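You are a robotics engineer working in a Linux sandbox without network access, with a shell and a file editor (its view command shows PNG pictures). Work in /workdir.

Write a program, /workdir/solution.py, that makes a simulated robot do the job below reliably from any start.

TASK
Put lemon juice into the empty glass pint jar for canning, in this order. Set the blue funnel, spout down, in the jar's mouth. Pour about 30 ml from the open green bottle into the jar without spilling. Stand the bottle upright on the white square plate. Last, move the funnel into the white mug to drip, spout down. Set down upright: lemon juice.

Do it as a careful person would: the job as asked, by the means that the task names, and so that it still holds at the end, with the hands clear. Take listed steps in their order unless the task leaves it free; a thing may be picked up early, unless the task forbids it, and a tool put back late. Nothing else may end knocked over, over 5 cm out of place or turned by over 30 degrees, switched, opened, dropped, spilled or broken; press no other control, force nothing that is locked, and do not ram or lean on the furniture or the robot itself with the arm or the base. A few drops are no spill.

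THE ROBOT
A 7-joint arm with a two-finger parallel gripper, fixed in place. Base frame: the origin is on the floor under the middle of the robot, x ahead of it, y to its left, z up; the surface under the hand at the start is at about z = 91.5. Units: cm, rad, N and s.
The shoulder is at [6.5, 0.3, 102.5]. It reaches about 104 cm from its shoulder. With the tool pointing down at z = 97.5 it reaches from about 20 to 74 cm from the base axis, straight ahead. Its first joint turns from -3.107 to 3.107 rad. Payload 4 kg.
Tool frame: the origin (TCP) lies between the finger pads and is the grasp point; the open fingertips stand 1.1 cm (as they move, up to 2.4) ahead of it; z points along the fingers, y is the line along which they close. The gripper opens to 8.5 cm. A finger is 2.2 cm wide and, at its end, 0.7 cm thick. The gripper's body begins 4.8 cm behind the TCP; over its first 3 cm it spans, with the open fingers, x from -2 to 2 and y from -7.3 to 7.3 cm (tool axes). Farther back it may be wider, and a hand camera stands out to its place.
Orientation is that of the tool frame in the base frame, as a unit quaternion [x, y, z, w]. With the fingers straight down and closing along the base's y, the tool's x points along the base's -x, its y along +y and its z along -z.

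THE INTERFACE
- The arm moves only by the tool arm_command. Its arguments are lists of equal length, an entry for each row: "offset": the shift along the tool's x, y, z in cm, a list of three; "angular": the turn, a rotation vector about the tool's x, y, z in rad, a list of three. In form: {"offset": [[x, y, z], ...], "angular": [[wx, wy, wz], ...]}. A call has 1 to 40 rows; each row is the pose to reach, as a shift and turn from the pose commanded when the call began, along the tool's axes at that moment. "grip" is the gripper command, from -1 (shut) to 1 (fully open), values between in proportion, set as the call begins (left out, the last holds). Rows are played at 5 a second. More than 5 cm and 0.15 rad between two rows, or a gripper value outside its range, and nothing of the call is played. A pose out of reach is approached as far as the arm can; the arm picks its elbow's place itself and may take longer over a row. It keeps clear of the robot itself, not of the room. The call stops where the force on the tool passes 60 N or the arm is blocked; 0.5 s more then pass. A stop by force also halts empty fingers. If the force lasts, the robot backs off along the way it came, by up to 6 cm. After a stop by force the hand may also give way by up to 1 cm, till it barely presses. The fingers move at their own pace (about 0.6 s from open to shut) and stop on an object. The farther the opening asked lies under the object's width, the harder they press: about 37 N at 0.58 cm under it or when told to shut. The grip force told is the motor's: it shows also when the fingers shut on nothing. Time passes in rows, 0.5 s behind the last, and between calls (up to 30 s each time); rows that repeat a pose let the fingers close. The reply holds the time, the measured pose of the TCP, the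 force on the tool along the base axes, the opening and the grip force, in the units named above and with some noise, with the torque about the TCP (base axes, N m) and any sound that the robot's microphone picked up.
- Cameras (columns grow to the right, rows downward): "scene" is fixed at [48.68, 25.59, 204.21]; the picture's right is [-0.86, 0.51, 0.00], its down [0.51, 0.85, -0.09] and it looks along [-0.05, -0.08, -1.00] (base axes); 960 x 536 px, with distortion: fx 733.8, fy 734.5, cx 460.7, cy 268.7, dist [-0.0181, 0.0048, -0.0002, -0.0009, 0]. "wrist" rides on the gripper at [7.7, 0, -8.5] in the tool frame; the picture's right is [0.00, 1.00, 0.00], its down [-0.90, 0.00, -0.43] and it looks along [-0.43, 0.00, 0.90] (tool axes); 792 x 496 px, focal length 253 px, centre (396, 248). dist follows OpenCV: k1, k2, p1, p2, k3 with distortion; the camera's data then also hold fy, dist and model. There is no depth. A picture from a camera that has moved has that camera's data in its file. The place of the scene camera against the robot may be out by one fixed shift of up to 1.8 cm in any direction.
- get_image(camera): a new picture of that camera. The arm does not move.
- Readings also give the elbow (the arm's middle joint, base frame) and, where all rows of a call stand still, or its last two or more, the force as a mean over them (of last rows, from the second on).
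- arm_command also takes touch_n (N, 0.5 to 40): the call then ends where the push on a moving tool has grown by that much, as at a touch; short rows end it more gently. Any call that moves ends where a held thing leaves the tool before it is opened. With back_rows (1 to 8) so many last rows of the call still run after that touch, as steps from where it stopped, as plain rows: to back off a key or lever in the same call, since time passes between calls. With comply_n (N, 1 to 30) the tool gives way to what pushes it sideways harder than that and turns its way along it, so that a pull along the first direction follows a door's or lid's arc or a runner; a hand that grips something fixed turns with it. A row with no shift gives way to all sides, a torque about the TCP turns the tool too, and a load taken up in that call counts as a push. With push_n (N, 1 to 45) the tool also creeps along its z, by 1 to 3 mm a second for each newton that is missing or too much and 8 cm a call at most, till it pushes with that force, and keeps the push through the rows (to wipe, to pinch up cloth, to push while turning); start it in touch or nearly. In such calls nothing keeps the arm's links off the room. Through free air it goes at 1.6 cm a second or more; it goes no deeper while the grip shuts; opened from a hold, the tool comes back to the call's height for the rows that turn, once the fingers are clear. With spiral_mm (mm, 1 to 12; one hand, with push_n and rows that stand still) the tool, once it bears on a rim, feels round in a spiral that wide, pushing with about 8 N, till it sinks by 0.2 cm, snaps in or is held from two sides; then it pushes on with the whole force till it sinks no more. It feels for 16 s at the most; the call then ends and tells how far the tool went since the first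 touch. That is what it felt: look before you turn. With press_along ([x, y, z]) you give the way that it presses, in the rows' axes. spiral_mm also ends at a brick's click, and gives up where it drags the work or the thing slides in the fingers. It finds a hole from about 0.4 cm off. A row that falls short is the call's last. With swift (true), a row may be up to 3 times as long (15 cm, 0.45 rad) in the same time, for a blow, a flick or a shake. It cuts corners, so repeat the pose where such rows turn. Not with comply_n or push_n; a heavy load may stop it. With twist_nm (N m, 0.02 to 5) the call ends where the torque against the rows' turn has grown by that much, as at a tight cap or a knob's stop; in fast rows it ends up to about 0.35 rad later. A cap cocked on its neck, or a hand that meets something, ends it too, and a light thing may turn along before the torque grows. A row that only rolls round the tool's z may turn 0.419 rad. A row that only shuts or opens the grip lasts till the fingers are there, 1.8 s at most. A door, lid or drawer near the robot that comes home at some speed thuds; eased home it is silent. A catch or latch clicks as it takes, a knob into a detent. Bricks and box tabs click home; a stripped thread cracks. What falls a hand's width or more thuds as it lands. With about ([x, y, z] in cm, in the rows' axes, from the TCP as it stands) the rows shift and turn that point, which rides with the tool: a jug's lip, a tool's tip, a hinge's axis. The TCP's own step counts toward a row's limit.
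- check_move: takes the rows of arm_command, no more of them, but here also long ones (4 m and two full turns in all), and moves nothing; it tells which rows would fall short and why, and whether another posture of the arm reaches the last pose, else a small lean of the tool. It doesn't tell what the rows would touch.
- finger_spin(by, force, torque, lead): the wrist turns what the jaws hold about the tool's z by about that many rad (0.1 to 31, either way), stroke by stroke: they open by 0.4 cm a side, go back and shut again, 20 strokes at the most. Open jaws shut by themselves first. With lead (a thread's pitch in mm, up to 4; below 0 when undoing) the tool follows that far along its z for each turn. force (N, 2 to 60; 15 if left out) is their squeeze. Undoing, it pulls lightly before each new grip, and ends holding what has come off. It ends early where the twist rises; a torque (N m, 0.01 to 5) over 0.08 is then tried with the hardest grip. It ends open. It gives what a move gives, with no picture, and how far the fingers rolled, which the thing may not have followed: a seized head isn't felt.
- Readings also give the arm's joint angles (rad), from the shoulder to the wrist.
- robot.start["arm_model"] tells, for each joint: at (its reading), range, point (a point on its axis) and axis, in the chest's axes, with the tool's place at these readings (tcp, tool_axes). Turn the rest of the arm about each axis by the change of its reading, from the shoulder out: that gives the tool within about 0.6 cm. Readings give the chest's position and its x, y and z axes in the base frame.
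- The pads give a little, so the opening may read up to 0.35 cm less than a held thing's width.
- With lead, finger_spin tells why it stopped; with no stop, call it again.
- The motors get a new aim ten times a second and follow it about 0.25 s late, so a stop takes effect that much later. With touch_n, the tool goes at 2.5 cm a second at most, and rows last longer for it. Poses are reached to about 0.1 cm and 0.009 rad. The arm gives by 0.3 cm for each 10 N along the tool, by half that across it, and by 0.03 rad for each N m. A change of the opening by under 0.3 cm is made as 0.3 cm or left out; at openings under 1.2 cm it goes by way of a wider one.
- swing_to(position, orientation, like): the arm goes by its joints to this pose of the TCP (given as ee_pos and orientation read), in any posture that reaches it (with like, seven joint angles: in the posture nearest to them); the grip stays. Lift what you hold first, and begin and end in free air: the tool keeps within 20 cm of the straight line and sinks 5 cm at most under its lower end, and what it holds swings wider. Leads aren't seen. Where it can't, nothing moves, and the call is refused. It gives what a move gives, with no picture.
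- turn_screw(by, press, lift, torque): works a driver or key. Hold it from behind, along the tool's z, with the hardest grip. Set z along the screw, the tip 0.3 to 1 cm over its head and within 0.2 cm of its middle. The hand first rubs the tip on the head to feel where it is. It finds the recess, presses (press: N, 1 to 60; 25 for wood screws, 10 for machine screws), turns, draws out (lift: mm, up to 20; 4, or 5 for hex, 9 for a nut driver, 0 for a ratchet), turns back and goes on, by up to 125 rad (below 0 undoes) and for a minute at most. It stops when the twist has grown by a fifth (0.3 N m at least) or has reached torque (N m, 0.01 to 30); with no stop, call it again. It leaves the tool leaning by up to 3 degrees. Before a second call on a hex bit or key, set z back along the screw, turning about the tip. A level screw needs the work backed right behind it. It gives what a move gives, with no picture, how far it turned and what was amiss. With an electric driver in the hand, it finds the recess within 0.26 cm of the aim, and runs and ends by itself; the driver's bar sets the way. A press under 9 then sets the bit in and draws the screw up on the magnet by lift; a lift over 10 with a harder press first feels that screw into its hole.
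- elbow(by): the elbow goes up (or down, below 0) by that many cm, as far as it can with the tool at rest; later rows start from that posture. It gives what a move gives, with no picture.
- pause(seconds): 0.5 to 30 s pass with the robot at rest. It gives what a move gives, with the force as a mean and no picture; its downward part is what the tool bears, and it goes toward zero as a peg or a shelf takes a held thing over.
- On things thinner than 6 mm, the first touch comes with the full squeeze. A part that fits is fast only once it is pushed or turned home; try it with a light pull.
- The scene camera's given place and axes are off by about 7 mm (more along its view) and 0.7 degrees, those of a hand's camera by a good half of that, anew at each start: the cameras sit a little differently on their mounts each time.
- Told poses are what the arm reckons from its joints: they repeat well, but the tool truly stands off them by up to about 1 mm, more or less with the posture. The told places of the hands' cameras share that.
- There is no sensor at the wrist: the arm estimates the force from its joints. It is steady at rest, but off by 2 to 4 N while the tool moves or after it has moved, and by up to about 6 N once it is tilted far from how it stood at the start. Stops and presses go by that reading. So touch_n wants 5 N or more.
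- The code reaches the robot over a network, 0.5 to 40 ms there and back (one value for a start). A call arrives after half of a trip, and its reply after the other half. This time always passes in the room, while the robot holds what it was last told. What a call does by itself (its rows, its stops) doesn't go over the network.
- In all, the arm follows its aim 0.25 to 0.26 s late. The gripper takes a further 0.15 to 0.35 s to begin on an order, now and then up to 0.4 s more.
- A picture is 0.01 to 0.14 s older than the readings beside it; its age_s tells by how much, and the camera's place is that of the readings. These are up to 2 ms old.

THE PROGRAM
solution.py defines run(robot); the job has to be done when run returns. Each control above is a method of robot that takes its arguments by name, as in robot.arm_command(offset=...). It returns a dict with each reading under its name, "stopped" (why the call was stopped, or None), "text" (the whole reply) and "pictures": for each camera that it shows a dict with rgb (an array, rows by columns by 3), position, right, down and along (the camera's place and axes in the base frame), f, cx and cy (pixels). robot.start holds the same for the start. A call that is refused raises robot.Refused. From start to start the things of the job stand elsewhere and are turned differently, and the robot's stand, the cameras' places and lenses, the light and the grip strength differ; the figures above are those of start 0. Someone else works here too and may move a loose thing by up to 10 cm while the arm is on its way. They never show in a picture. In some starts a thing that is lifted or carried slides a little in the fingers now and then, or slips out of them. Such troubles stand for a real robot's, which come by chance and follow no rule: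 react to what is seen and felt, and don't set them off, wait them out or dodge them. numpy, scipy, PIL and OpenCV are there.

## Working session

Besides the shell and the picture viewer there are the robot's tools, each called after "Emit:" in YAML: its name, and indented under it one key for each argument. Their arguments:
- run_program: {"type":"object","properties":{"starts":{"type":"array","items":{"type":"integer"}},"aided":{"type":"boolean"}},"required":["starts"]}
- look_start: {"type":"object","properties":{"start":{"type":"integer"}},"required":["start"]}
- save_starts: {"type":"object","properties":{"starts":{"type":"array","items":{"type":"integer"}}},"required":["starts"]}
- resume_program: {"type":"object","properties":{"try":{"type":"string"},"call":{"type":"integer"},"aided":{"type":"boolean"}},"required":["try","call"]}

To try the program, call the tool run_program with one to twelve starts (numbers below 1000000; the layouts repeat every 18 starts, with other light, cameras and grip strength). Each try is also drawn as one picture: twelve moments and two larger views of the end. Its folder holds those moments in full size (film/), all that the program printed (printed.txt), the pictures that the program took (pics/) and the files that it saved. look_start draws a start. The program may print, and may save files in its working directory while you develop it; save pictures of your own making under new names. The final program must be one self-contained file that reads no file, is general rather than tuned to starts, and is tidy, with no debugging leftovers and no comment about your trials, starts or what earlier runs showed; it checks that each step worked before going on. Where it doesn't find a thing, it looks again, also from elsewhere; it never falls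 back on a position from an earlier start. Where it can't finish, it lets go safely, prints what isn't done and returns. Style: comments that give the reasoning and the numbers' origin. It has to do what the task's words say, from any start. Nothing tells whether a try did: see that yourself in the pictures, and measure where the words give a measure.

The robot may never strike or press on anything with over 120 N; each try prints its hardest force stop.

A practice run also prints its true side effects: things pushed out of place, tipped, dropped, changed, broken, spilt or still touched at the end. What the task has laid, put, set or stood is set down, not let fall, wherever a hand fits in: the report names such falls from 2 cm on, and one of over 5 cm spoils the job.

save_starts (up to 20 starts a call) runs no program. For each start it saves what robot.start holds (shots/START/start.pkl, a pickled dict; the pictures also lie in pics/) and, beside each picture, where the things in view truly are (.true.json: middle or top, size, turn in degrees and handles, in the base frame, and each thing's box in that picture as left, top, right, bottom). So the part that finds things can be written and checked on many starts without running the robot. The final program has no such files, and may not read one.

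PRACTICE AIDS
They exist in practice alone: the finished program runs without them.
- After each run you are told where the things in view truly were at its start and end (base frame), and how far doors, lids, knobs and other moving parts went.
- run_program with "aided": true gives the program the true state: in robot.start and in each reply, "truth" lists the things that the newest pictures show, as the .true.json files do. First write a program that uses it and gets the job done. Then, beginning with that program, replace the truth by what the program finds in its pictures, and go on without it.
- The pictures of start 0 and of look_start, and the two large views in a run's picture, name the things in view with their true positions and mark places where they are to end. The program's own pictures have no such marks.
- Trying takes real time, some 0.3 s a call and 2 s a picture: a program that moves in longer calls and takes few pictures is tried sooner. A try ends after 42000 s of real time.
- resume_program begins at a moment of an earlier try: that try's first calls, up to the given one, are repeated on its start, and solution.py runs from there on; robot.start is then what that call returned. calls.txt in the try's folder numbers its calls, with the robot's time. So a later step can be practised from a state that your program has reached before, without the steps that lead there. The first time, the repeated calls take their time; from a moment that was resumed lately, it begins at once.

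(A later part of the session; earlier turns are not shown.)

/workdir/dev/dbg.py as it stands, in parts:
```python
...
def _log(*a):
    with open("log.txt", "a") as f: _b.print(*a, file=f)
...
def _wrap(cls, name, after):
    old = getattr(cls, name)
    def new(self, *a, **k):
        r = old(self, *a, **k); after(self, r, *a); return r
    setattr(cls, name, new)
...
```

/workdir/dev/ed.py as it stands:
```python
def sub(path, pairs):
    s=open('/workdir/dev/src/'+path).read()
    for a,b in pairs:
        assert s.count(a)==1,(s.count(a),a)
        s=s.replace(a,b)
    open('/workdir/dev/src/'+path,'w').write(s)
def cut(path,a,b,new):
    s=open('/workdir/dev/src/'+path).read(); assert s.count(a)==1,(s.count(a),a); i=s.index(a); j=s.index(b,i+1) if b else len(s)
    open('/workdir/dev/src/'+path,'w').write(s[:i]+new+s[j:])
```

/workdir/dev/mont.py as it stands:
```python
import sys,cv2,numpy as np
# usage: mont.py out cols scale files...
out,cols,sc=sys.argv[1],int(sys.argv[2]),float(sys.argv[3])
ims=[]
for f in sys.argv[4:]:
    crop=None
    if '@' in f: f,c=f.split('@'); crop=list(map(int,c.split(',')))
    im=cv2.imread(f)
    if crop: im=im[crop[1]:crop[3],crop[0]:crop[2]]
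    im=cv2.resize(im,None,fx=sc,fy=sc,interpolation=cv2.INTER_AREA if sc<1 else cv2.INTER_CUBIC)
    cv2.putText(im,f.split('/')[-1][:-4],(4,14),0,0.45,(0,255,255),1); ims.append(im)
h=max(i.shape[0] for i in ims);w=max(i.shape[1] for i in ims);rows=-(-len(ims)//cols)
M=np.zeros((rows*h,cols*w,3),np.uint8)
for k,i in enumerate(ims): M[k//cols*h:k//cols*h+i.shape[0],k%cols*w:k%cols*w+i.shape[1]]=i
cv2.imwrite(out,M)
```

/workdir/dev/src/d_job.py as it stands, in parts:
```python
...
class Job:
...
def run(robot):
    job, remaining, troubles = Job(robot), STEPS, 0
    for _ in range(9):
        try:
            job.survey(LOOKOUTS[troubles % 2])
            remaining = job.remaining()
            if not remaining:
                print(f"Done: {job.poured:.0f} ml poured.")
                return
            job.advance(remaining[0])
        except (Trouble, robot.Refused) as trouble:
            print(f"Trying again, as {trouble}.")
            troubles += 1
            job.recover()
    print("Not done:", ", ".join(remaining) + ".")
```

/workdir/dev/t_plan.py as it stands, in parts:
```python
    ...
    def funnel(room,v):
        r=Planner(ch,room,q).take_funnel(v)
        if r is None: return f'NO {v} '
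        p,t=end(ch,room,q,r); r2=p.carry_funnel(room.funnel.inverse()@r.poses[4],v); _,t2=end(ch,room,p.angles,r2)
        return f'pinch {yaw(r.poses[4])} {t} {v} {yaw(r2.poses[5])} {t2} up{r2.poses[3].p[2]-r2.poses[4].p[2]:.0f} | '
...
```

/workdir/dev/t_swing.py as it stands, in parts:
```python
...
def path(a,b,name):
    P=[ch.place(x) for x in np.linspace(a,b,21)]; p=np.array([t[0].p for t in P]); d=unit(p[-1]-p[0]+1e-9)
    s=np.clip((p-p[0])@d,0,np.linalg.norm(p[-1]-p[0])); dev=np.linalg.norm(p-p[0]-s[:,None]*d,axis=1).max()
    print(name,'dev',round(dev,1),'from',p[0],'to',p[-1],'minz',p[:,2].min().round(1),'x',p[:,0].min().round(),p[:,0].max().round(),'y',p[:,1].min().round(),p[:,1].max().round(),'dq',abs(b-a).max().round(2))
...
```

```bash
cd /workdir/dev; cat src/c_plan.py; cat dbg.py; cat build.sh
```

```text
# ---------------------------------------------------------------------------------------------- planning

def box(x, y, z):
    """Points, 2 cm apart at most, on the faces of a box given by its three spans."""
    axes = [np.linspace(low, high, int((high - low) / 2) + 2) for low, high in (x, y, z)]
    points = np.stack(np.meshgrid(*axes), -1).reshape(-1, 3)
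    return points[np.isin(points[:, 0], x).astype(int) + np.isin(points[:, 1], y) + np.isin(points[:, 2], z) >= 2]


def hand_body(opening):
    """Points on the hand in the tool frame: the told sizes, and the rest measured in scene pictures."""
    half, tip = opening / 2, np.interp(opening, [0, 5, 8.5], [2.4, 2.1, 1.1])
    knuckle = np.interp(opening, [0, 8.5], [6.6, 7.4])
    finger = np.r_[box((-1.1, 1.1), (half, half + 0.7), (-1.2, tip)),
                   box((-1.4, 1.4), (half, half + 2.0), (-3.5, -2.0)),
                   box((-2.0, 2.0), (3.0, knuckle), (-9.7, -4.5))]
    wrist = [circle(4.7, z, 10) for z in np.arange(-30, -13, 3.0)]
    return np.vstack([finger, finger * [1, -1, 1], circle(3.8, -8, 12), circle(3.8, -11, 12), *wrist,
                      box((-5.5, -3.5), (-2.0, 2.0), (-12.0, -8.5)),        # the block under the hand
                      box((6.5, 9.5), (-2.5, 2.5), (-11.0, -8.5)),          # the camera
                      box((4.5, 7.7), (-4.8, 4.8), (-17.0, -13.5))])        # the housing behind it


FUNNEL_BODY = np.r_[circle(FUNNEL_R, 0, 20), circle(SPOUT_R, -FUNNEL_H, 10)]
BOTTLE_BODY = np.vstack([circle(np.interp(z, BOTTLE_Z, BOTTLE_OUTSIDE), z, 12)
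                         for z in np.r_[0:17:2.5, 17:BOTTLE_H:0.6]])


class Room:
    """Where things stand, and how far a point is from them."""

    # Upright cylinders (radius, height) that enclose each thing; the mug's takes in its handle.
    HULLS = {"jar": [(4.5, JAR_H)], "mug": [(7.7, MUG_H)], "berries": [(8.0, 23.0)], "plate": [(12.5, PLATE_H)],
             "bottle": [(BOTTLE_R, 19.0), (3.3, 21.0), (2.0, BOTTLE_H)]}
    POST = (-6.0, 17.0, 4.0, 250.0)     # the scene camera's post on the robot's stand
    RIGHT_LIMIT = -42.0                 # the canning pot stands beyond this y

    def __init__(self):
        self.xy = {}            # name -> place on the counter
        self.funnel = None      # pose of the middle of the funnel's rim
        self.stove = None       # y of the stove's back

    def but(self, funnel=None, **places):
        """The room as it would be with some things elsewhere."""
        room = Room()
        room.xy, room.funnel, room.stove = {**self.xy, **places}, funnel or self.funnel, self.stove
        return room

    def funnel_in(self, vessel):
        height = self.funnel.p[2] - COUNTER
        return abs(height - SEATS.get(vessel, np.inf)) < 1.0 and lean(self.funnel.R[:, 2]) < 15

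    def footing(self, xy):
        """The height of what the bottle stands on at this place."""
        return PLATE_FLOOR if apart(xy, self.xy["plate"]) < PLATE_R else 0.0

    def bottle_on_plate(self):
        # The plate's flat floor reaches 6.5 cm from its middle.
        return "plate" in self.xy and apart(self.xy["bottle"], self.xy["plate"]) < 6.5 - BOTTLE_R

    def gap(self, points, skip=(), floor=2.0):
        """The least distance from the points to anything; floor allows for flat clutter on the counter."""
        cylinders = [(*xy, radius, COUNTER + height) for name, xy in self.xy.items() if name not in skip
                     for radius, height in self.HULLS[name]] + [self.POST]
        if "funnel" not in skip:
            top = self.funnel.p[2] + FUNNEL_R * np.sin(np.radians(lean(self.funnel.R[:, 2])))
            cylinders.append((*self.funnel.p[:2], FUNNEL_R, top))
        x, y, z = np.reshape(points, (-1, 3)).T
        outside = [(np.hypot(x - cx, y - cy) - radius, z - top) for cx, cy, radius, top in cylinders]
        # The ledge on top of the stove's back stands out by 1 cm.
        outside.append((self.stove - 1.0 - y, z - COUNTER - STOVE_H))
        gaps = [np.where((a > 0) & (b > 0), np.hypot(a, b), np.maximum(a, b)).min() for a, b in outside]
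        return min(*gaps, z.min() - COUNTER - floor, y.min() - self.RIGHT_LIMIT)

    def sweep(self, body, poses, **options):
        return self.gap(np.array([pose.carry(body) for pose in poses]), **options)


class Chain:
    """The arm's joints, to rehearse paths: left to itself, the arm takes the smallest joint steps."""

    LINK_R = 6.0        # encloses the links round the lines between the joints

    def __init__(self, start):
        model, chest = start["arm_model"], Pose(np.array(start["chest position"]), np.array(start["chest axes"]).T)
        self.zero, self.limits = np.array(model["at"]), np.array(model["range"])
        self.points = chest.carry(np.array(model["point"]))
        self.axes = np.array([unit(chest.R @ axis) for axis in model["axis"]])
        self.tool = chest @ Pose(np.array(model["tcp"]), np.array(model["tool_axes"]).T)

    def place(self, angles):
        """The tool's pose, and a point on and the direction of each joint's axis."""
        link, points, axes = Pose(np.zeros(3), np.eye(3)), [], []
        turns = Rotation.from_rotvec(self.axes * (angles - self.zero)[:, None]).as_matrix()
        for point, axis, rotation in zip(self.points, self.axes, turns):
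            points.append(link.carry(point))
            axes.append(link.R @ axis)
            link = link @ Pose(point - rotation @ point, rotation)
        return link @ self.tool, np.array(points), np.array(axes)

    def rehearse(self, angles, poses, room):
        """The angles after the poses, and how near (rad) a joint came to a limit; None if the arm cannot follow."""
        angles, links, spare = np.array(angles, float), [], np.inf
        for pose in poses:
            for _ in range(2):
                tool, points, axes = self.place(angles)
                miss = np.r_[(pose.p - tool.p) / 100, Rotation.from_matrix(pose.R @ tool.R.T).as_rotvec()]
                step = np.linalg.pinv(np.r_[np.cross(axes, tool.p - points).T / 100, axes.T]) @ miss
                angles += step
                spare = min(spare, (angles - self.limits[:, 0]).min(), (self.limits[:, 1] - angles).min())
                if abs(step).max() > 0.3 or spare < 0.04:
                    return None
            links += [np.linspace(points[1], points[3], 8)[3:], np.linspace(points[3], points[5], 8)]
        return (angles, spare) if room.gap(np.vstack(links)) > self.LINK_R else None


def overhead(start, goal, z):
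    """Up to the height z, across, and down to the goal."""
    return [start, start.at_height(max(z, start.p[2])), goal.at_height(max(z, goal.p[2])), goal]


def effort(a, b):
    """The cost of turning the hand: a quarter turn is worth 1 cm of gap."""
    return Rotation.from_matrix(a.R.T @ b.R).magnitude() / (np.pi / 2)


def pinch(funnel, bearing, flip):
    """The tool's pose with the fingers astride the funnel's wall, at this bearing round its rim."""
    wall = turn(UP, bearing) @ turn([0, 1, 0], FUNNEL_WALL)
    across, down = flip * wall[:, 0], -wall[:, 2]
    # The fingertips end 3 cm down the wall: that allows for sliding, and stays above a vessel's lip.
    return funnel @ Pose(WALL_R * heading(bearing) + 0.6 * down, np.c_[np.cross(across, down), across, down])


# ---------------------------------------------------------------------------------------------- pouring

AMOUNT, ENOUGH = 30.0, 26.0     # the amount asked for, and the least that is not topped up
SURPLUS = 13.0                  # measured: the bottle pours as if it held this much more than its level says
ROW = 0.2                       # s per row
CARRY = 12.5                    # the bottle's foot stays above the mug and the salt jar, even if it slides
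# Gripped at this height and pitch, the bottle shows its collar, its juice and its label to the camera.
BOTTLE_GRIP = Pose(np.array([-0.4, 0.0, 14.8]), tool_axes(0, 5))
HOLDING_HAND = hand_body(7.0)
SLICES = np.linspace(BOTTLE_Z[0], BOTTLE_H, 240)
SLICE_R = np.interp(SLICES, BOTTLE_Z, BOTTLE_INSIDE)


def volume(level):
    return float(np.interp(level, SLICES, np.cumsum(np.pi * SLICE_R ** 2) * (SLICES[1] - SLICES[0])))


def capacity(tilt, head=0.0):
    """What the tilted bottle holds with the juice standing this far over its lip."""
    cos, sin = np.cos(np.radians(tilt)), np.sin(np.radians(tilt))
    surface = BOTTLE_H * cos - SLICE_R[-1] * sin + np.asarray(head)[..., None]
    chord = np.clip((SLICES * cos - surface) / (sin * SLICE_R), -1, 1)
    return np.sum(SLICE_R ** 2 * (np.arccos(chord) - chord * np.sqrt(1 - chord ** 2)), -1) * (SLICES[1] - SLICES[0])


def outflow(juice, tilts):
    """What runs out while the bottle passes these tilts, a row each.

    The rate, 21 ml/s at 1 cm of head and about in proportion to it, is fitted to measured pours.
    """
    heads, left = np.linspace(0, 2, 11), juice
    for tilt in np.interp(np.arange(0, len(tilts) - 1, 0.25), np.arange(len(tilts)), tilts):
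        left -= ROW / 4 * 21.0 * np.interp(left, capacity(tilt, heads), heads) ** 1.07
    return juice - left


def dip(juice, wanted):
    """The tilts, a row each, of a short dip that pours the wanted amount.

    A slow trickle creeps back along the neck and splashes, so the bottle goes briskly some 4 degrees past
    the tilt at which it begins to run. It is righted while it still runs, which also makes the amount
    depend less on knowing that tilt exactly.
    """
    juice += SURPLUS
    onset = brentq(lambda tilt: capacity(tilt) - juice, 40, 110)
    hold = max(2, round(wanted / 2.0) - 1)

    def tilts(past):
        return onset + np.r_[-5.0, -0.5, [past] * hold, -2.0, -8.0, -10.0]

    return tilts(brentq(lambda past: outflow(juice, tilts(past)) - wanted, 0, 7.5))


def pouring_pose(rim, grasp, yaw, side, tilt):
    """The tool's pose with the bottle tilted about its x, which heads along yaw, to pour into the funnel."""
    axes = turn(UP, yaw) @ turn([1, 0, 0], side * tilt)
    toward = -side * heading(yaw + 90)
    lip = np.array([0, -side * MOUTH_R, BOTTLE_H])
    # The stream falls in an arc: from 1 cm short of the middle it passes through the funnel's throat.
    short = np.interp(tilt, [0, 55], [11.5, 1.0])
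    # The lip is as low as the funnel's rim allows under the bottle and the hand, and the mug under the foot.
    body = (np.r_[BOTTLE_BODY, grasp.carry(HOLDING_HAND)] - lip) @ axes.T - short * toward
    over_funnel = np.hypot(body[:, 0], body[:, 1]) < FUNNEL_R + 0.7
    foot = COUNTER + np.interp(tilt, [0, 60], [CARRY, MUG_H + 1.0])
    height = max(rim[2] + 0.8 - body[over_funnel, 2].min(initial=0.0), foot - ((BOTTLE_BODY - lip) @ axes[2]).min())
    return Pose(np.r_[rim[:2], height] - short * toward - axes @ lip, axes) @ grasp


# ---------------------------------------------------------------------------------------------- routes

# One way to do a move: the poses to pass, the least gap to things on the way, and a cost in cm of gap.
Route = namedtuple("Route", "poses gap cost way", defaults=[None])
HIGH = COUNTER + 36.0           # at this height the empty hand passes over the bottle and the stove's back
OPEN, ASTRIDE = 8.5, 3.0        # openings: the widest, and for going astride the funnel's wall
# With this grip on the bottle the hand passes over the jar, and the palm just clears the bottle's shoulder.
STEEP_GRIP = Pose(np.array([-0.6, 0.0, 16.3]), tool_axes(0, 30))


class Planner:
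    """Chooses routes for the arm from given joint angles in a given room.

    Each method returns a Route, or None. Given then, a function of the planner at a route's end and of that
    route, only routes are taken from which then finds a way on.
    """

    def __init__(self, chain, room, angles, pose=None):
        self.chain, self.room, self.angles = chain, room, np.array(angles, float)
        self.start = pose or chain.place(self.angles)[0]

    def best(self, routes, then=None):
        """Gaps under 4 cm, and joints that come within 0.35 rad of a limit, count against a route."""
        rehearsed = []
        for route in sorted((route._replace(cost=route.cost + np.interp(route.gap, [0, 1.5, 4], [8, 2.5, 0]))
                             for route in routes if route.gap > 0.3), key=lambda route: route.cost):
            if len(rehearsed) >= (24 if then else 1) and route.cost >= min(r.cost for r, _ in rehearsed):
                break
            result = self.chain.rehearse(self.angles, through(route.poses), self.room)
            if result is not None:
                rehearsed.append((route._replace(cost=route.cost + 12 * max(0.35 - result[1], 0)), result[0]))
        found = []
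        for route, angles in sorted(rehearsed, key=lambda pair: pair[0].cost):
            following = then(Planner(self.chain, self.room, angles, route.poses[-1]), route) if then else route
            if following is not None:
                found.append(route._replace(cost=route.cost + following.cost, gap=min(route.gap, following.gap))
                             if then else route)
                if not then or len(found) == 4:
                    break
        return min(found, key=lambda route: route.cost, default=None)

    def approaches(self, grasp, back, lift, opening, skip, floor, cost=0.0):
        """Ways for the empty hand: poses[3] is a look from back cm before the grasp, poses[4] the grasp."""
        hand, before = hand_body(opening), grasp.backed(back)
        last = [grasp, grasp.shifted(lift * UP)]
        gap = self.room.sweep(hand, through([before, before] + last, step=2.0), skip=skip, floor=floor)
        if gap < 0:
            return []
        # High up, the wrist cannot bend the hand far down, so a lower way is offered too.
        ways = [overhead(self.start, before, z) for z in (before.p[2] + 6.0, HIGH)]
        return [Route(way + last, min(gap, self.room.sweep(hand, through(way), floor=floor)),
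                      cost + extra + effort(self.start, grasp)) for way, extra in zip(ways, (0.3, 0.0))]

    def loaded_gap(self, body, grasp, opening, poses, skip):
        """The least gap of the hand and of the body that it holds, on a way through the poses."""
        points = np.r_[hand_body(opening), grasp.inverse().carry(body)]
        return self.room.sweep(points, through(poses), skip=skip, floor=-5.0)

    def take_funnel(self, vessel):
        funnel = self.room.funnel
        skip = ("funnel",) + tuple(name for name in SEATS if self.room.funnel_in(name))
        routes = [route for bearing in range(0, 360, 15) for flip in (1, -1)
                  for route in self.approaches(pinch(funnel, bearing, flip), 7.0, 4.5, ASTRIDE, skip, -2.0)]
        return self.best(routes, lambda then, route: then.carry_funnel(funnel.inverse() @ route.poses[4], vessel))

    def carry_funnel(self, grasp, vessel):
        """poses[2] has the camera over the vessel, poses[4] the spout, and poses[5] has the funnel seated."""
        xy, routes = self.room.xy[vessel], []
        for yaw in range(0, 360, 15):
            seated = upright(xy, SEATS[vessel], yaw) @ grasp
            over = seated.shifted(3.8 * UP)     # the spout goes 2.2 cm into a vessel
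            look = over.shifted(np.r_[xy - over.carry(CAMERA)[:2], 0])
            for rise in (0.0, 4.5, 12.0, 16.5):
                z = over.p[2] + rise
                poses = overhead(self.start, look, z)[:3] + [over.at_height(z), over, seated]
                gap = min(self.loaded_gap(FUNNEL_BODY, grasp, 0.4, poses[1:3], ("funnel",)),
                          self.loaded_gap(FUNNEL_BODY, grasp, 0.4, poses[2:], ("funnel", vessel)))
                routes.append(Route(poses + [seated.backed(7.0)], gap, effort(self.start, seated) + rise / 4))
                if gap > 2.0:
                    break
        return self.best(routes)

    def take_bottle(self, then):
        xy = self.room.xy["bottle"]
        return self.best([route for yaw in range(-30, 151, 5) for back in (10.0, 7.0) for route in self.approaches(
            upright(xy, 0, yaw) @ BOTTLE_GRIP, back, 1.0, OPEN, ("bottle",), 6.0, cost=(10.0 - back) / 3)], then)

    def carries(self, grasp, poses, skip, way=None):
        """Ways to carry the bottle upright to the first of the poses, which becomes poses[3], and through the rest."""
        gap, routes = self.loaded_gap(BOTTLE_BODY, grasp, 7.0, poses, ("bottle",) + skip), []
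        for foot in (CARRY, RIM_IN_JAR + 2.0) if gap > 0 else ():
            path = overhead(self.start, poses[0], COUNTER + foot + grasp.p[2])
            across = self.loaded_gap(BOTTLE_BODY, grasp, 7.0, path[1:3], ("bottle",))
            cost = effort(self.start, poses[0]) + (foot - CARRY) / 8
            # The bottle is measured in the fingers before the rest of the way, so a gap there counts double.
            routes.append(Route(path + poses[1:], min(2 * gap, across), cost, way))
        return routes

    def pour(self, grasp, deepest):
        """The route's way is the heading and the side to pour from."""
        tilts, routes = np.linspace(0, deepest, 15), []
        for way in ((yaw, side) for yaw in range(0, 151, 10) for side in (1, -1)):
            poses = [pouring_pose(self.room.funnel.p, grasp, *way, tilt) for tilt in tilts]
            # The poses keep clear of the funnel and its jar by design.
            routes += self.carries(grasp, poses + poses[:1], ("funnel", "jar"), way)
        return self.best(routes, lambda then, _: then.stand_bottle(grasp, self.room.xy["plate"], PLATE_FLOOR))

    def stand_bottle(self, grasp, xy, height):
        """poses[4] has the bottle standing at this place."""
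        goals = [upright(xy, height, yaw) @ grasp for yaw in range(-30, 151, 10)]
        return self.best([route for goal in goals for route in self.carries(
            grasp, [goal.shifted(3.0 * UP), goal, goal.backed(7.0)], ("plate",))])

    def serve(self, pouring):
        """The way to the bottle, from which it can be poured (if that is to be done) and stood on the plate."""
        if pouring:
            return self.take_bottle(lambda then, _: then.pour(BOTTLE_GRIP, 88.0))
        return self.take_bottle(lambda then, _: then.stand_bottle(BOTTLE_GRIP, self.room.xy["plate"], PLATE_FLOOR))

    def shift_bottle(self, xy):
        """The way to take the bottle with the steep grip and carry it low to this place; poses[7] stands it."""
        routes = []
        for yaw in range(-30, 121, 10):
            grasp, goal = (upright(place, 0, yaw) @ STEEP_GRIP for place in (self.room.xy["bottle"], xy))
            for route in self.approaches(grasp, 9.0, 3.5, OPEN, ("bottle",), 6.0):
                poses = route.poses + [goal.shifted(3.5 * UP), goal, goal.backed(7.0)]
                gap = self.loaded_gap(BOTTLE_BODY, STEEP_GRIP, OPEN, poses[5:8], ("bottle", "plate"))
                routes.append(route._replace(poses=poses, gap=min(route.gap, gap)))
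        return self.best(routes)




# ======== DEBUG
import builtins as _b, time as _time
np.set_printoptions(precision=2, suppress=True, linewidth=200)
_t0 = _time.time()
def _log(*a):
    with open("log.txt", "a") as f: _b.print(*a, file=f)
def print(*a):
    _b.print(*a); _log(*a)
_T = {}
def _wrap(cls, name, after):
    old = getattr(cls, name)
    def new(self, *a, **k):
        r = old(self, *a, **k); after(self, r, *a); return r
    setattr(cls, name, new)
def _wrapf(name, after):
    old = globals()[name]
    def new(*a, **k):
        r = old(*a, **k); after(r, *a); return r
    globals()[name] = new
def _truth(r):
    t = r.get("truth") if isinstance(r, dict) else None
    if t:
        things = t["things"] if isinstance(t, dict) and "things" in t else t
        if isinstance(things, dict): things = [x for v in things.values() for x in (v["things"] if isinstance(v, dict) else v)]
        for x in things:
            for k in ("funnel", "juice bottle", "pint jar", "mug", "plate"):
                if k in x["name"]: _T[k.split()[-1]] = x
def _t(k):
    x = _T.get(k)
    return "" if x is None else f" T{x['centre']} tilt{x.get('tilt')} z{x.get('foot_top_z')}"
class _R:
    def __init__(s, r): s.r = r; s.start = r.start; s.Refused = r.Refused; s.n = 0; _truth(r.start)
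    def __getattr__(s, k):
        def f(**kw):
            o = getattr(s.r, k)(**kw); s.n += 1; _truth(o)
            if o.get("stopped"): _log(f"  #{s.n} STOP", o["stopped"][:70], o["ee_pos"], o["force"])
            if "sound" in o.get("text", "") or "heard" in o.get("text", ""): _log(f"  #{s.n}", [l for l in o["text"].split("\n") if "sound" in l or "heard" in l])
            return o
        return f
def _f(P): return f"{(P.p - 2.875 * P.R[:, 2])} lean{lean(P.R[:, 2]):.1f}"
def _h(j): return f"#{j.robot.n} t{j.arm.reading['time']:.0f}"
_wrap(Job, "survey", lambda j, r, *a: _log(_h(j), f"survey real{_time.time() - _t0:.0f} f{j.room.funnel.p} l{lean(j.room.funnel.R[:, 2]):.1f}", *[f"{k}{v}" for k, v in j.room.xy.items()], f"st{j.room.stove:.1f}"))
_wrap(Job, "see_funnel", lambda j, r, *a: _log(_h(j), "funnel", _f(r), _t("funnel")))
_wrap(Job, "see_bottle", lambda j, r, *a: _log(_h(j), "bottle", r, _t("bottle")))
_wrap(Job, "see_held_funnel", lambda j, r, *a: _log(_h(j), "held f", _f(j.arm.pose @ j.grasp.inverse()), j.grasp.p, _t("funnel")))
_wrap(Job, "see_held_bottle", lambda j, r, *a: _log(_h(j), "held b", r[1].carry(12.2 * UP), f"lean{lean(r[1].R[:, 2]):.1f}", j.grasp.p, f"o{j.arm.opening} g{j.arm.reading['grip_force']}", _t("bottle")))
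_wrap(Job, "juice", lambda j, r, *a: _log(_h(j), f"juice {r:.1f}"))
_wrap(Job, "seat_funnel", lambda j, r, v: _log(_h(j), "seated", j.room.xy[v], _t(v)))
_wrap(Job, "has_room", lambda j, r, *a: _log(_h(j), "has_room", r, a[0], f"real{_time.time() - _t0:.0f}"))
_wrap(Arm, "lower", lambda j, r, *a: _log(f"#{j.robot.n} lower", r))
_wrap(Arm, "swing", lambda j, r, *a: _log(f"#{j.robot.n} t{j.reading['time']:.0f} swing", j.reading["joint angles"]))
_wrapf("mouth_middle", lambda r, v, xy, h: _log("mouth", xy, "->", r, "cam", v.place))
_wrapf("dip", lambda r, juice, wanted: _log(f"dip juice{juice:.1f} want{wanted:.1f}", r[[0, 2]], len(r)))
_wrapf("fit_funnel", lambda r, *a: _log("   support", r.support))
_chosen = Job.chosen
def _c(route, goal):
    if route: _log(f"route {goal}: gap{route.gap:.1f} cost{route.cost:.1f}", route.way or "")
    return _chosen(route, goal)
Job.chosen = staticmethod(_c)
_run = run
def run(robot):
    _run(_R(robot))
#!/bin/bash
# build.sh [debug tail]
cd /workdir/dev; cat src/a_head.py src/b_see.py src/c_plan.py src/d_job.py $1 > ../solution.py; python -m py_compile ../solution.py && wc -l ../solution.py
```

```bash
cd /workdir/dev; cat > /tmp/e.py <<'EOF'
import sys; sys.path.insert(0, '/workdir/dev')
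from ed import *
sub('src/c_plan.py', [("SURPLUS = 13.0                  #", "SURPLUS = 7.0                   #")])
sub('src/d_job.py', [("    for _ in range(9):\n        try:\n            job.survey", "    for _ in range(14):\n        try:\n            job.survey")])
EOF
python /tmp/e.py
cp dbg.py dbg_scene.py
python - <<'EOF'
s = open('/workdir/dev/dbg_scene.py').read()
s = s.replace("_chosen = Job.chosen", '''def _snap(j, why):
    j.robot.get_image(camera="scene")
    _log(f"SNAP #{j.robot.n} {why} held={j.held} shift={j.scene_shift.tolist()} funnel={j.room.funnel.p.tolist()} xy=" + repr({k: [round(float(c), 2) for c in v] for k, v in j.room.xy.items()}))
_wrap(Job, "carry", lambda j, r, *a: _snap(j, "carry"))
_wrap(Job, "see_bottle", lambda j, r, *a: _snap(j, "see_bottle"))
_wrap(Job, "see_funnel", lambda j, r, *a: _snap(j, "see_funnel"))
_wrap(Job, "survey", lambda j, r, *a: _snap(j, "survey"))
_chosen = Job.chosen''')
open('/workdir/dev/dbg_scene.py','w').write(s)
EOF
./build.sh dbg_scene.py; grep -n "SURPLUS =" ../solution.py; ls ../runs; df -h /workdir | tail -1
```

```text
1357 ../solution.py
643:SURPLUS = 13.0                  # measured: the bottle pours as if it held this much more than its level says
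002_start0
003_start14
004_start14
005_start14
006_start14
007_start14
008_start14
009_start0
009_start1
009_start10
009_start11
009_start2
009_start3
009_start4
009_start5
009_start6
009_start7
009_start8
009_start9
010_start14
011_start0
011_start13
011_start16
011_start5
012_start0
012_start10
012_start16
012_start17
012_start2
012_start5
013_start0
013_start10
013_start17
013_start2
014_start17
015_start0
015_start1
015_start10
015_start2
015_start3
015_start4
015_start6
015_start7
016_start1
017_start0
017_start1
017_start10
017_start3
/dev/vda        252G  2.7G   79G   4% /Traceback (most recent call last):
  File "/tmp/e.py", line 3, in <module>
    sub('src/c_plan.py', [("SURPLUS = 13.0                  #", "SURPLUS = 7.0                   #")])
    ~~~^^^^^^^^^^^^^^^^^^^^^^^^^^^^^^^^^^^^^^^^^^^^^^^^^^^^^^^^^^^^^^^^^^^^^^^^^^^^^^^^^^^^^^^^^^^^^^^
  File "/workdir/dev/ed.py", line 2, in sub
    s=open('/workdir/dev/src/'+path).read()
      ~~~~^^^^^^^^^^^^^^^^^^^^^^^^^^
FileNotFoundError: [Errno 2] No such file or directory: '/workdir/dev/src/src/c_plan.py'
```

```bash
cd /workdir/dev; sed -i "s#'src/#'#" /tmp/e.py; python /tmp/e.py; ./build.sh dbg_scene.py; grep -n "SURPLUS =\|range(14)" ../solution.py
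```

```text
1357 ../solution.py
643:SURPLUS = 7.0                   # measured: the bottle pours as if it held this much more than its level says
1274:    for _ in range(14):
```

Emit:
run_program:
  starts: [20,22,23,24,25,26,27,29]
  aided: true

```text
start 20: the program ran to its end; ended at 378 s after 218 calls; force stops 0; side effects: none; picture: runs/018_start20/film.png
truly, at the start (base frame, cm): canning funnel middle [49.2, -4.2, 94.4], turned 34.0 degrees; pint jar middle [51.4, 14.4, 97.9], turned -128.0 degrees; lemon juice bottle middle [53.4, 27.4, 103.7], turned -121.0 degrees; square plate middle [70.3, -1.7, 92.6], turned -86.0 degrees; mug middle [35.0, -10.8, 96.2], turned 78.0 degrees; bottle cap middle [37.0, 25.0, 92.2], turned -90.0 degrees
truly, at the end (base frame, cm): canning funnel middle [34.6, -12.6, 101.6], turned 47.0 degrees; pint jar middle [51.4, 14.4, 97.9], turned -128.0 degrees; lemon juice bottle middle [70.1, -1.8, 104.1], turned -171.0 degrees; square plate middle [70.3, -1.7, 92.6], turned -86.0 degrees; mug middle [35.0, -10.8, 96.2], turned 78.0 degrees; bubble remover middle [56.7, -14.4, 91.8], turned 0.0 degrees
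truly, parts that move: rubber strap turns from 0 (shut) to 120 (open) degrees: 0 at the start, 0 to 0 on the way, 0 at the end
Trying again, as the funnel has been moved.
Trying again, as a move did not arrive (stopped in row 5: the held thing left the tool; the commanded pose is now the measured one).
Done: 35 ml poured.

start 22: the program ran to its end; ended at 263 s after 159 calls; force stops 0; side effects: none; picture: runs/018_start22/film.png
truly, at the start (base frame, cm): canning funnel middle [56.5, -3.0, 94.4], turned -90.0 degrees; pint jar middle [43.6, 14.8, 97.9], turned -53.0 degrees; lemon juice bottle middle [57.6, 26.5, 103.7], turned -100.0 degrees; square plate middle [75.3, -1.7, 92.6], turned -86.0 degrees; mug middle [40.6, 0.1, 96.2], turned -162.0 degrees; bottle cap middle [42.0, 25.0, 92.2], turned -90.0 degrees
truly, at the end (base frame, cm): canning funnel middle [42.4, 0.5, 101.6], turned -86.0 degrees; pint jar middle [43.6, 14.8, 97.9], turned -53.0 degrees; lemon juice bottle middle [75.1, -2.1, 104.1], turned -148.0 degrees; square plate middle [75.3, -1.7, 92.6], turned -86.0 degrees; mug middle [40.6, 0.2, 96.2], turned -162.0 degrees; bubble remover middle [61.7, -14.4, 91.8], turned 0.0 degrees
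truly, parts that move: rubber strap turns from 0 (shut) to 120 (open) degrees: 0 at the start, 0 to 0 on the way, 0 at the end
Trying again, as the funnel has been moved.
Trying again, as it found no way there; nothing moved.
Done: 39 ml poured.

start 23: the program ran to its end; ended at 225 s after 139 calls; force stops 0; side effects: none; picture: runs/018_start23/film.png
truly, at the start (base frame, cm): canning funnel middle [49.7, -6.9, 94.4], turned 111.0 degrees; pint jar middle [48.3, 19.7, 97.9], turned 20.0 degrees; lemon juice bottle middle [37.9, 11.7, 103.7], turned 175.0 degrees; square plate middle [70.3, -6.7, 92.6], turned -86.0 degrees; mug middle [34.6, -12.2, 96.2], turned -122.0 degrees; bubble remover middle [56.7, -19.4, 91.8], turned 0.0 degrees
truly, at the end (base frame, cm): canning funnel middle [35.4, -10.8, 101.7], turned -160.0 degrees; pint jar middle [48.3, 19.7, 97.9], turned 20.0 degrees; lemon juice bottle middle [70.7, -5.7, 104.1], turned 109.0 degrees; square plate middle [70.3, -6.7, 92.6], turned -86.0 degrees; mug middle [34.6, -12.2, 96.2], turned -122.0 degrees; bubble remover middle [56.7, -19.4, 91.8], turned 0.0 degrees
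truly, parts that move: rubber strap turns from 0 (shut) to 120 (open) degrees: 0 at the start, 0 to 0 on the way, 0 at the end
Done: 31 ml poured.

start 24: the program ran to its end; ended at 191 s after 154 calls; force stops 0; side effects: none; picture: runs/018_start24/film.png
truly, at the start (base frame, cm): canning funnel middle [48.7, -4.7, 94.4], turned 93.0 degrees; pint jar middle [32.1, 11.0, 97.9], turned 10.0 degrees; lemon juice bottle middle [51.3, 17.3, 103.7], turned -86.0 degrees; square plate middle [70.3, -1.7, 92.6], turned -86.0 degrees; mug middle [33.2, -14.5, 96.2], turned -43.0 degrees; bottle cap middle [37.0, 25.0, 92.2], turned -90.0 degrees
truly, at the end (base frame, cm): canning funnel middle [48.7, -4.7, 94.4], turned 93.0 degrees; pint jar middle [32.1, 11.0, 97.9], turned 10.0 degrees; lemon juice bottle middle [51.3, 17.3, 103.7], turned -86.0 degrees; square plate middle [70.3, -1.7, 92.6], turned -86.0 degrees; mug middle [33.2, -14.5, 96.2], turned -43.0 degrees; bubble remover middle [56.7, -14.4, 91.8], turned 0.0 degrees
truly, parts that move: rubber strap turns from 0 (shut) to 120 (open) degrees: 0 at the start, 0 to 0 on the way, 0 at the end
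Trying again, as the jar was not found.
Trying again, as the jar was not found.
Trying again, as the jar was not found.
Trying again, as the jar was not found.
Trying again, as the jar was not found.
Trying again, as the jar was not found.
Trying again, as the jar was not found.
Trying again, as the jar was not found.
Trying again, as the jar was not found.
Trying again, as the jar was not found.
Trying again, as the jar was not found.
Trying again, as the jar was not found.
Trying again, as the jar was not found.
Trying again, as the jar was not found.
Not done: set the funnel in the jar, pour the juice, stand the bottle on the plate, move the funnel into the mug.

start 25: the program ran to its end; ended at 227 s after 139 calls; force stops 0; side effects: none; picture: runs/018_start25/film.png
truly, at the start (base frame, cm): canning funnel middle [48.4, -5.7, 94.4], turned -91.0 degrees; pint jar middle [39.7, 10.2, 97.9], turned 44.0 degrees; lemon juice bottle middle [55.3, 21.5, 103.7], turned -139.0 degrees; square plate middle [70.3, -6.7, 92.6], turned -86.0 degrees; mug middle [36.3, -16.3, 96.2], turned 98.0 degrees; bottle cap middle [37.0, 20.0, 92.2], turned -90.0 degrees
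truly, at the end (base frame, cm): canning funnel middle [36.5, -18.2, 101.6], turned 0.0 degrees; pint jar middle [39.7, 10.2, 97.9], turned 44.0 degrees; lemon juice bottle middle [70.4, -6.5, 104.1], turned 171.0 degrees; square plate middle [70.3, -6.7, 92.6], turned -86.0 degrees; mug middle [36.3, -16.3, 96.2], turned 98.0 degrees; bubble remover middle [56.7, -19.4, 91.8], turned 0.0 degrees
truly, parts that move: rubber strap turns from 0 (shut) to 120 (open) degrees: 0 at the start, 0 to 0 on the way, 0 at the end
Done: 33 ml poured.

start 26: the program ran to its end; ended at 249 s after 163 calls; force stops 0; side effects: none; picture: runs/018_start26/film.png
truly, at the start (base frame, cm): canning funnel middle [50.9, -2.3, 94.4], turned -176.0 degrees; pint jar middle [31.1, 12.4, 97.9], turned -1.0 degrees; lemon juice bottle middle [64.0, 14.2, 103.7], turned -22.0 degrees; square plate middle [70.3, -6.7, 92.6], turned -86.0 degrees; mug middle [31.3, -7.1, 96.2], turned 114.0 degrees; bottle cap middle [37.0, 20.0, 92.2], turned -90.0 degrees
truly, at the end (base frame, cm): canning funnel middle [32.0, -8.7, 101.5], turned -142.0 degrees; pint jar middle [31.1, 12.4, 97.9], turned -1.0 degrees; lemon juice bottle middle [70.2, -6.4, 104.1], turned -32.0 degrees; square plate middle [70.3, -6.7, 92.6], turned -86.0 degrees; mug middle [31.3, -7.1, 96.2], turned 114.0 degrees; bubble remover middle [56.7, -19.4, 91.8], turned 0.0 degrees
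truly, parts that move: rubber strap turns from 0 (shut) to 120 (open) degrees: 0 at the start, 0 to 0 on the way, 0 at the end
Done: 30 ml poured.

start 27: the program ran to its end; ended at 449 s after 241 calls; force stops 0; side effects: none; picture: runs/018_start27/film.png
truly, at the start (base frame, cm): canning funnel middle [55.0, -5.4, 94.4], turned 177.0 degrees; pint jar middle [46.5, 17.7, 97.9], turned -6.0 degrees; lemon juice bottle middle [68.6, 27.8, 103.7], turned -176.0 degrees; square plate middle [75.3, -1.7, 92.6], turned -86.0 degrees; mug middle [40.4, 3.7, 96.2], turned 56.0 degrees; bottle cap middle [42.0, 25.0, 92.2], turned -90.0 degrees
truly, at the end (base frame, cm): canning funnel middle [39.4, 2.2, 101.7], turned 115.0 degrees; pint jar middle [46.5, 17.7, 97.9], turned -6.0 degrees; lemon juice bottle middle [75.6, -1.1, 104.1], turned 162.0 degrees; square plate middle [75.3, -1.7, 92.6], turned -86.0 degrees; mug middle [40.4, 3.7, 96.2], turned 56.0 degrees; bubble remover middle [61.7, -14.4, 91.8], turned 0.0 degrees
truly, parts that move: rubber strap turns from 0 (shut) to 120 (open) degrees: 0 at the start, 0 to 0 on the way, 0 at the end
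Trying again, as the funnel has been moved.
Trying again, as the bottle has slid too far to be poured from.
Trying again, as the bottle has been moved.
Trying again, as the bottle has been moved.
Done: 31 ml poured.

start 29: the program ran to its end; ended at 226 s after 139 calls; force stops 0; side effects: none; picture: runs/018_start29/film.png
truly, at the start (base frame, cm): canning funnel middle [51.5, 2.0, 94.4], turned -90.0 degrees; pint jar middle [46.4, 17.8, 97.9], turned 158.0 degrees; lemon juice bottle middle [64.2, 25.1, 103.7], turned -52.0 degrees; square plate middle [70.3, 3.3, 92.6], turned -86.0 degrees; mug middle [37.0, 4.6, 96.2], turned 107.0 degrees; bubble remover middle [56.7, -9.4, 91.8], turned 0.0 degrees
truly, at the end (base frame, cm): canning funnel middle [37.5, 2.8, 101.7], turned -91.0 degrees; pint jar middle [46.4, 17.8, 97.9], turned 158.0 degrees; lemon juice bottle middle [70.3, 3.0, 104.1], turned -62.0 degrees; square plate middle [70.3, 3.3, 92.6], turned -86.0 degrees; mug middle [37.0, 4.6, 96.2], turned 108.0 degrees; bubble remover middle [56.7, -9.4, 91.8], turned 0.0 degrees
truly, parts that move: rubber strap turns from 0 (shut) to 120 (open) degrees: 0 at the start, 0 to 0 on the way, 0 at the end
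Done: 31 ml poured.
```

```bash
cd /workdir/runs; for s in 20 22 23 25 26 27 29; do echo "== $s"; grep -h "juice\|dip\|Trying\|STOP" 018_start$s/log.txt; done
```

```text
== 20
  #27 STOP stopped in row 9: the force on the tool changed by as much as was aske [63.13, 27.75, 107.9] [-0.1, 0.3, -3.7]
Trying again, as the funnel has been moved.
  #81 STOP stopped in row 13: the force on the tool changed by as much as was ask [47.01, 16.99, 107.44] [-0.1, 0.6, 0.8]
#110 t191 juice 789.6
dip juice759.6 want30.0 [69.73 78.61] 19
  #111 STOP stopped in row 5: the held thing left the tool; the commanded pose is  [63.68, 28.71, 114.17] [3.2, -0.6, 11.3]
Trying again, as a move did not arrive (stopped in row 5: the held thing left the tool; the commanded pose is now the measured one).
  #112 STOP stopped in row 5: the arm was blocked; the commanded pose is now the m [64.38, 28.8, 114.48] [2.7, 0.6, -1.3]
  #113 STOP stopped in row 3: the force on the tool changed by as much as was aske [64.3, 28.85, 114.5] [1.9, 0.9, -1.9]
  #114 STOP stopped in row 3: the force on the tool changed by as much as was aske [64.3, 28.83, 114.52] [1.9, 0.7, -1.5]
#143 t261 juice 789.9
dip juice759.9 want30.0 [69.72 78.59] 19
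#149 t271 juice 790.3
dip juice790.3 want29.0 [67.54 77.14] 18
#159 t291 juice 755.5
  #166 STOP stopped in row 10: the force on the tool changed by as much as was ask [70.19, -2.02, 107.43] [1.7, 0.4, -1.2]
  #204 STOP stopped in row 13: the force on the tool changed by as much as was ask [30.96, -16.39, 104.05] [-0.4, -0.1, 1.0]
== 22
Trying again, as the funnel has been moved.
  #52 STOP stopped in row 13: the force on the tool changed by as much as was ask [43.77, 9.46, 107.45] [-1.7, 0.0, 0.1]
Trying again, as it found no way there; nothing moved.
#83 t147 juice 731.0
dip juice701.0 want30.0 [72.66 80.79] 19
#89 t156 juice 731.9
dip juice731.9 want29.0 [71.27 79.8 ] 18
#99 t177 juice 693.1
  #106 STOP stopped in row 11: the force on the tool changed by as much as was ask [74.98, -2.22, 106.87] [-3.2, -1.0, -5.5]
  #144 STOP stopped in row 13: the force on the tool changed by as much as was ask [38.66, -3.36, 104.08] [0.0, -1.2, -0.8]
== 23
  #35 STOP stopped in row 13: the force on the tool changed by as much as was ask [43.04, 19.72, 107.46] [-0.6, -2.8, 2.3]
#64 t111 juice 780.7
dip juice750.7 want30.0 [70.26 78.99] 19
#70 t119 juice 781.6
dip juice781.6 want29.0 [68.23 77.62] 18
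#80 t139 juice 751.0
  #87 STOP stopped in row 11: the force on the tool changed by as much as was ask [70.32, -6.42, 107.57] [-4.0, -0.9, -2.0]
  #125 STOP stopped in row 13: the force on the tool changed by as much as was ask [30.98, -13.51, 104.18] [-1.4, -0.5, 2.0]
== 25
  #35 STOP stopped in row 13: the force on the tool changed by as much as was ask [34.37, 11.55, 107.88] [-0.2, 0.4, 0.5]
#64 t112 juice 824.9
dip juice794.9 want30.0 [67.16 76.78] 19
#70 t121 juice 825.4
dip juice825.4 want29.0 [64.05 74.71] 18
#80 t141 juice 792.0
  #87 STOP stopped in row 10: the force on the tool changed by as much as was ask [70.25, -6.68, 106.7] [1.7, 0.9, -8.0]
  #125 STOP stopped in row 12: the force on the tool changed by as much as was ask [32.74, -21.86, 104.08] [-0.5, 1.4, 1.2]
== 26
  #35 STOP stopped in row 6: the force on the tool changed by as much as was aske [26.04, 13.88, 109.5] [0.6, 0.7, 0.8]
  #39 STOP stopped in row 6: the force on the tool changed by as much as was aske [26.11, 13.82, 109.49] [-0.8, -0.1, 1.0]
  #43 STOP stopped in row 6: the force on the tool changed by as much as was aske [26.46, 13.86, 109.56] [-0.4, 1.0, 0.4]
  #47 STOP stopped in row 6: the force on the tool changed by as much as was aske [26.26, 14.11, 109.58] [0.6, -1.5, -0.9]
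  #51 STOP stopped in row 5: the force on the tool changed by as much as was aske [25.97, 14.04, 109.66] [0.8, -0.6, 2.5]
  #55 STOP stopped in row 6: the force on the tool changed by as much as was aske [25.84, 13.9, 109.61] [0.5, 0.0, 1.0]
  #59 STOP stopped in row 13: the force on the tool changed by as much as was ask [25.92, 13.6, 107.48] [-0.2, -1.1, 0.3]
#88 t129 juice 714.0
dip juice684.0 want30.0 [73.3  81.33] 19
#94 t139 juice 716.7
dip juice716.7 want29.0 [71.99 80.34] 18
#104 t160 juice 687.0
  #111 STOP stopped in row 10: the force on the tool changed by as much as was ask [69.97, -6.85, 106.74] [1.0, -2.0, -4.8]
  #149 STOP stopped in row 13: the force on the tool changed by as much as was ask [29.41, -13.16, 103.78] [-1.1, -0.1, -1.0]
== 27
Trying again, as the funnel has been moved.
  #56 STOP stopped in row 14: the force on the tool changed by as much as was ask [41.06, 17.59, 107.68] [-0.5, 0.9, 1.0]
#85 t151 juice 702.5
dip juice672.5 want30.0 [73.71 81.68] 19
#91 t160 juice 702.5
dip juice702.5 want29.0 [72.6  80.82] 18
#101 t181 juice 677.1
dip juice677.1 want3.6 [73.55 81.05] 7
Trying again, as the bottle has slid too far to be poured from.
  #117 STOP stopped in row 5: the force on the tool changed by as much as was aske [68.66, 27.86, 107.27] [0.9, -1.2, -4.7]
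Trying again, as the bottle has been moved.
Trying again, as the bottle has been moved.
#176 t356 juice 670.2
dip juice640.2 want30.0 [74.76 82.64] 19
#182 t365 juice 671.2
  #189 STOP stopped in row 10: the force on the tool changed by as much as was ask [75.35, -1.34, 107.25] [0.0, 0.1, -2.9]
  #227 STOP stopped in row 13: the force on the tool changed by as much as was ask [36.79, -2.12, 103.91] [-0.7, 2.1, 0.5]
== 29
  #35 STOP stopped in row 13: the force on the tool changed by as much as was ask [45.18, 12.68, 107.48] [0.5, 0.7, 0.4]
#64 t112 juice 771.2
dip juice741.2 want30.0 [70.79 79.37] 19
#70 t121 juice 771.3
dip juice771.3 want29.0 [68.97 78.15] 18
#80 t141 juice 739.9
  #87 STOP stopped in row 10: the force on the tool changed by as much as was ask [70.17, 2.63, 106.83] [-1.6, 0.5, -3.8]
  #125 STOP stopped in row 13: the force on the tool changed by as much as was ask [34.86, -1.78, 104.06] [1.9, 1.7, 1.0]
```

```bash
cd /workdir/dev; cat cp.py; cat t_spot.py; ls ../runs/018_start24/pics | head -30
```

```text
import sys,glob,subprocess
def callpics(run):
    n=[int(l.split()[0]) for l in open(f'/workdir/runs/{run}/calls.txt') if 'get_image' in l]
    F=sorted(f for f in glob.glob(f'/workdir/runs/{run}/pics/*.png') if '/000_' not in f)
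    return dict(zip(n,F))
if __name__=='__main__':
    # cp.py cols scale run:call[@crop] ...
    fs=[]
    for a in sys.argv[3:]:
        crop=''
        if '@' in a: a,crop=a.split('@'); crop='@'+crop
        r,n=a.split(':'); fs.append(callpics(r)[int(n)]+crop)
    subprocess.run(['python','/workdir/dev/mont.py','/tmp/m.png',sys.argv[1],sys.argv[2]]+fs)
import common as C, sys, time
exec(open('src/a_head.py').read()); exec(open('src/b_see.py').read())
N={'funnel':'canning funnel','bottle':'lemon juice bottle','jar':'pint jar'}
def tr(i):
    T=C.truth(i); o={k:np.array(T[v]['centre'][:2]) for k,v in N.items() if v in T}
    for k,t in T.items():
        if 'mug' in k: o['mug']=np.array(t['centre'][:2])-1.9*heading(t['yaw'])[:2]
        if 'plate' in k: o['plate']=np.array(t['centre'][:2])
        if 'gallon' in k: o['berries']=np.array(t['centre'][:2])
    return o
if __name__=='__main__':
  for n in sys.argv[1:]:
    print(n)
    for i in range(18 if n=='000_scene' else 12):
        v=View(C.load(i)['pictures']['scene'] if n=='000_scene' else C.loadpic(f'../runs/009_start{i}/pics/{n}.png')); T=tr(i); s=f'{i:2d} '
        for k,kind in KINDS.items():
            if k not in T: continue
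            sc=kind.score(WORK_AREA,v,kind.height)*v.shows(v.project(WORK_AREA.points(kind.height))); near=WORK_AREA.distance(T[k])<(6 if k in('plate','berries') else 4)
            xy,b=WORK_AREA.peak(sc*near); xo,o=WORK_AREA.peak(sc*(WORK_AREA.distance(T[k])>(12 if k in('plate','berries') else 6)))
            s+=f'{k[:3]} {b:.2f}/{o:.2f} e{apart(xy,T[k]):.1f} | '
        print(s)
000_scene.json
000_scene.png
000_wrist.json
000_wrist.png
005_scene.json
005_scene.png
006_wrist.json
006_wrist.png
008_wrist.json
008_wrist.png
011_wrist.json
011_wrist.png
013_wrist.json
013_wrist.png
018_scene.json
018_scene.png
019_wrist.json
019_wrist.png
021_wrist.json
021_wrist.png
023_wrist.json
023_wrist.png
026_wrist.json
026_wrist.png
031_scene.json
031_scene.png
032_wrist.json
032_wrist.png
034_wrist.json
034_wrist.png
```

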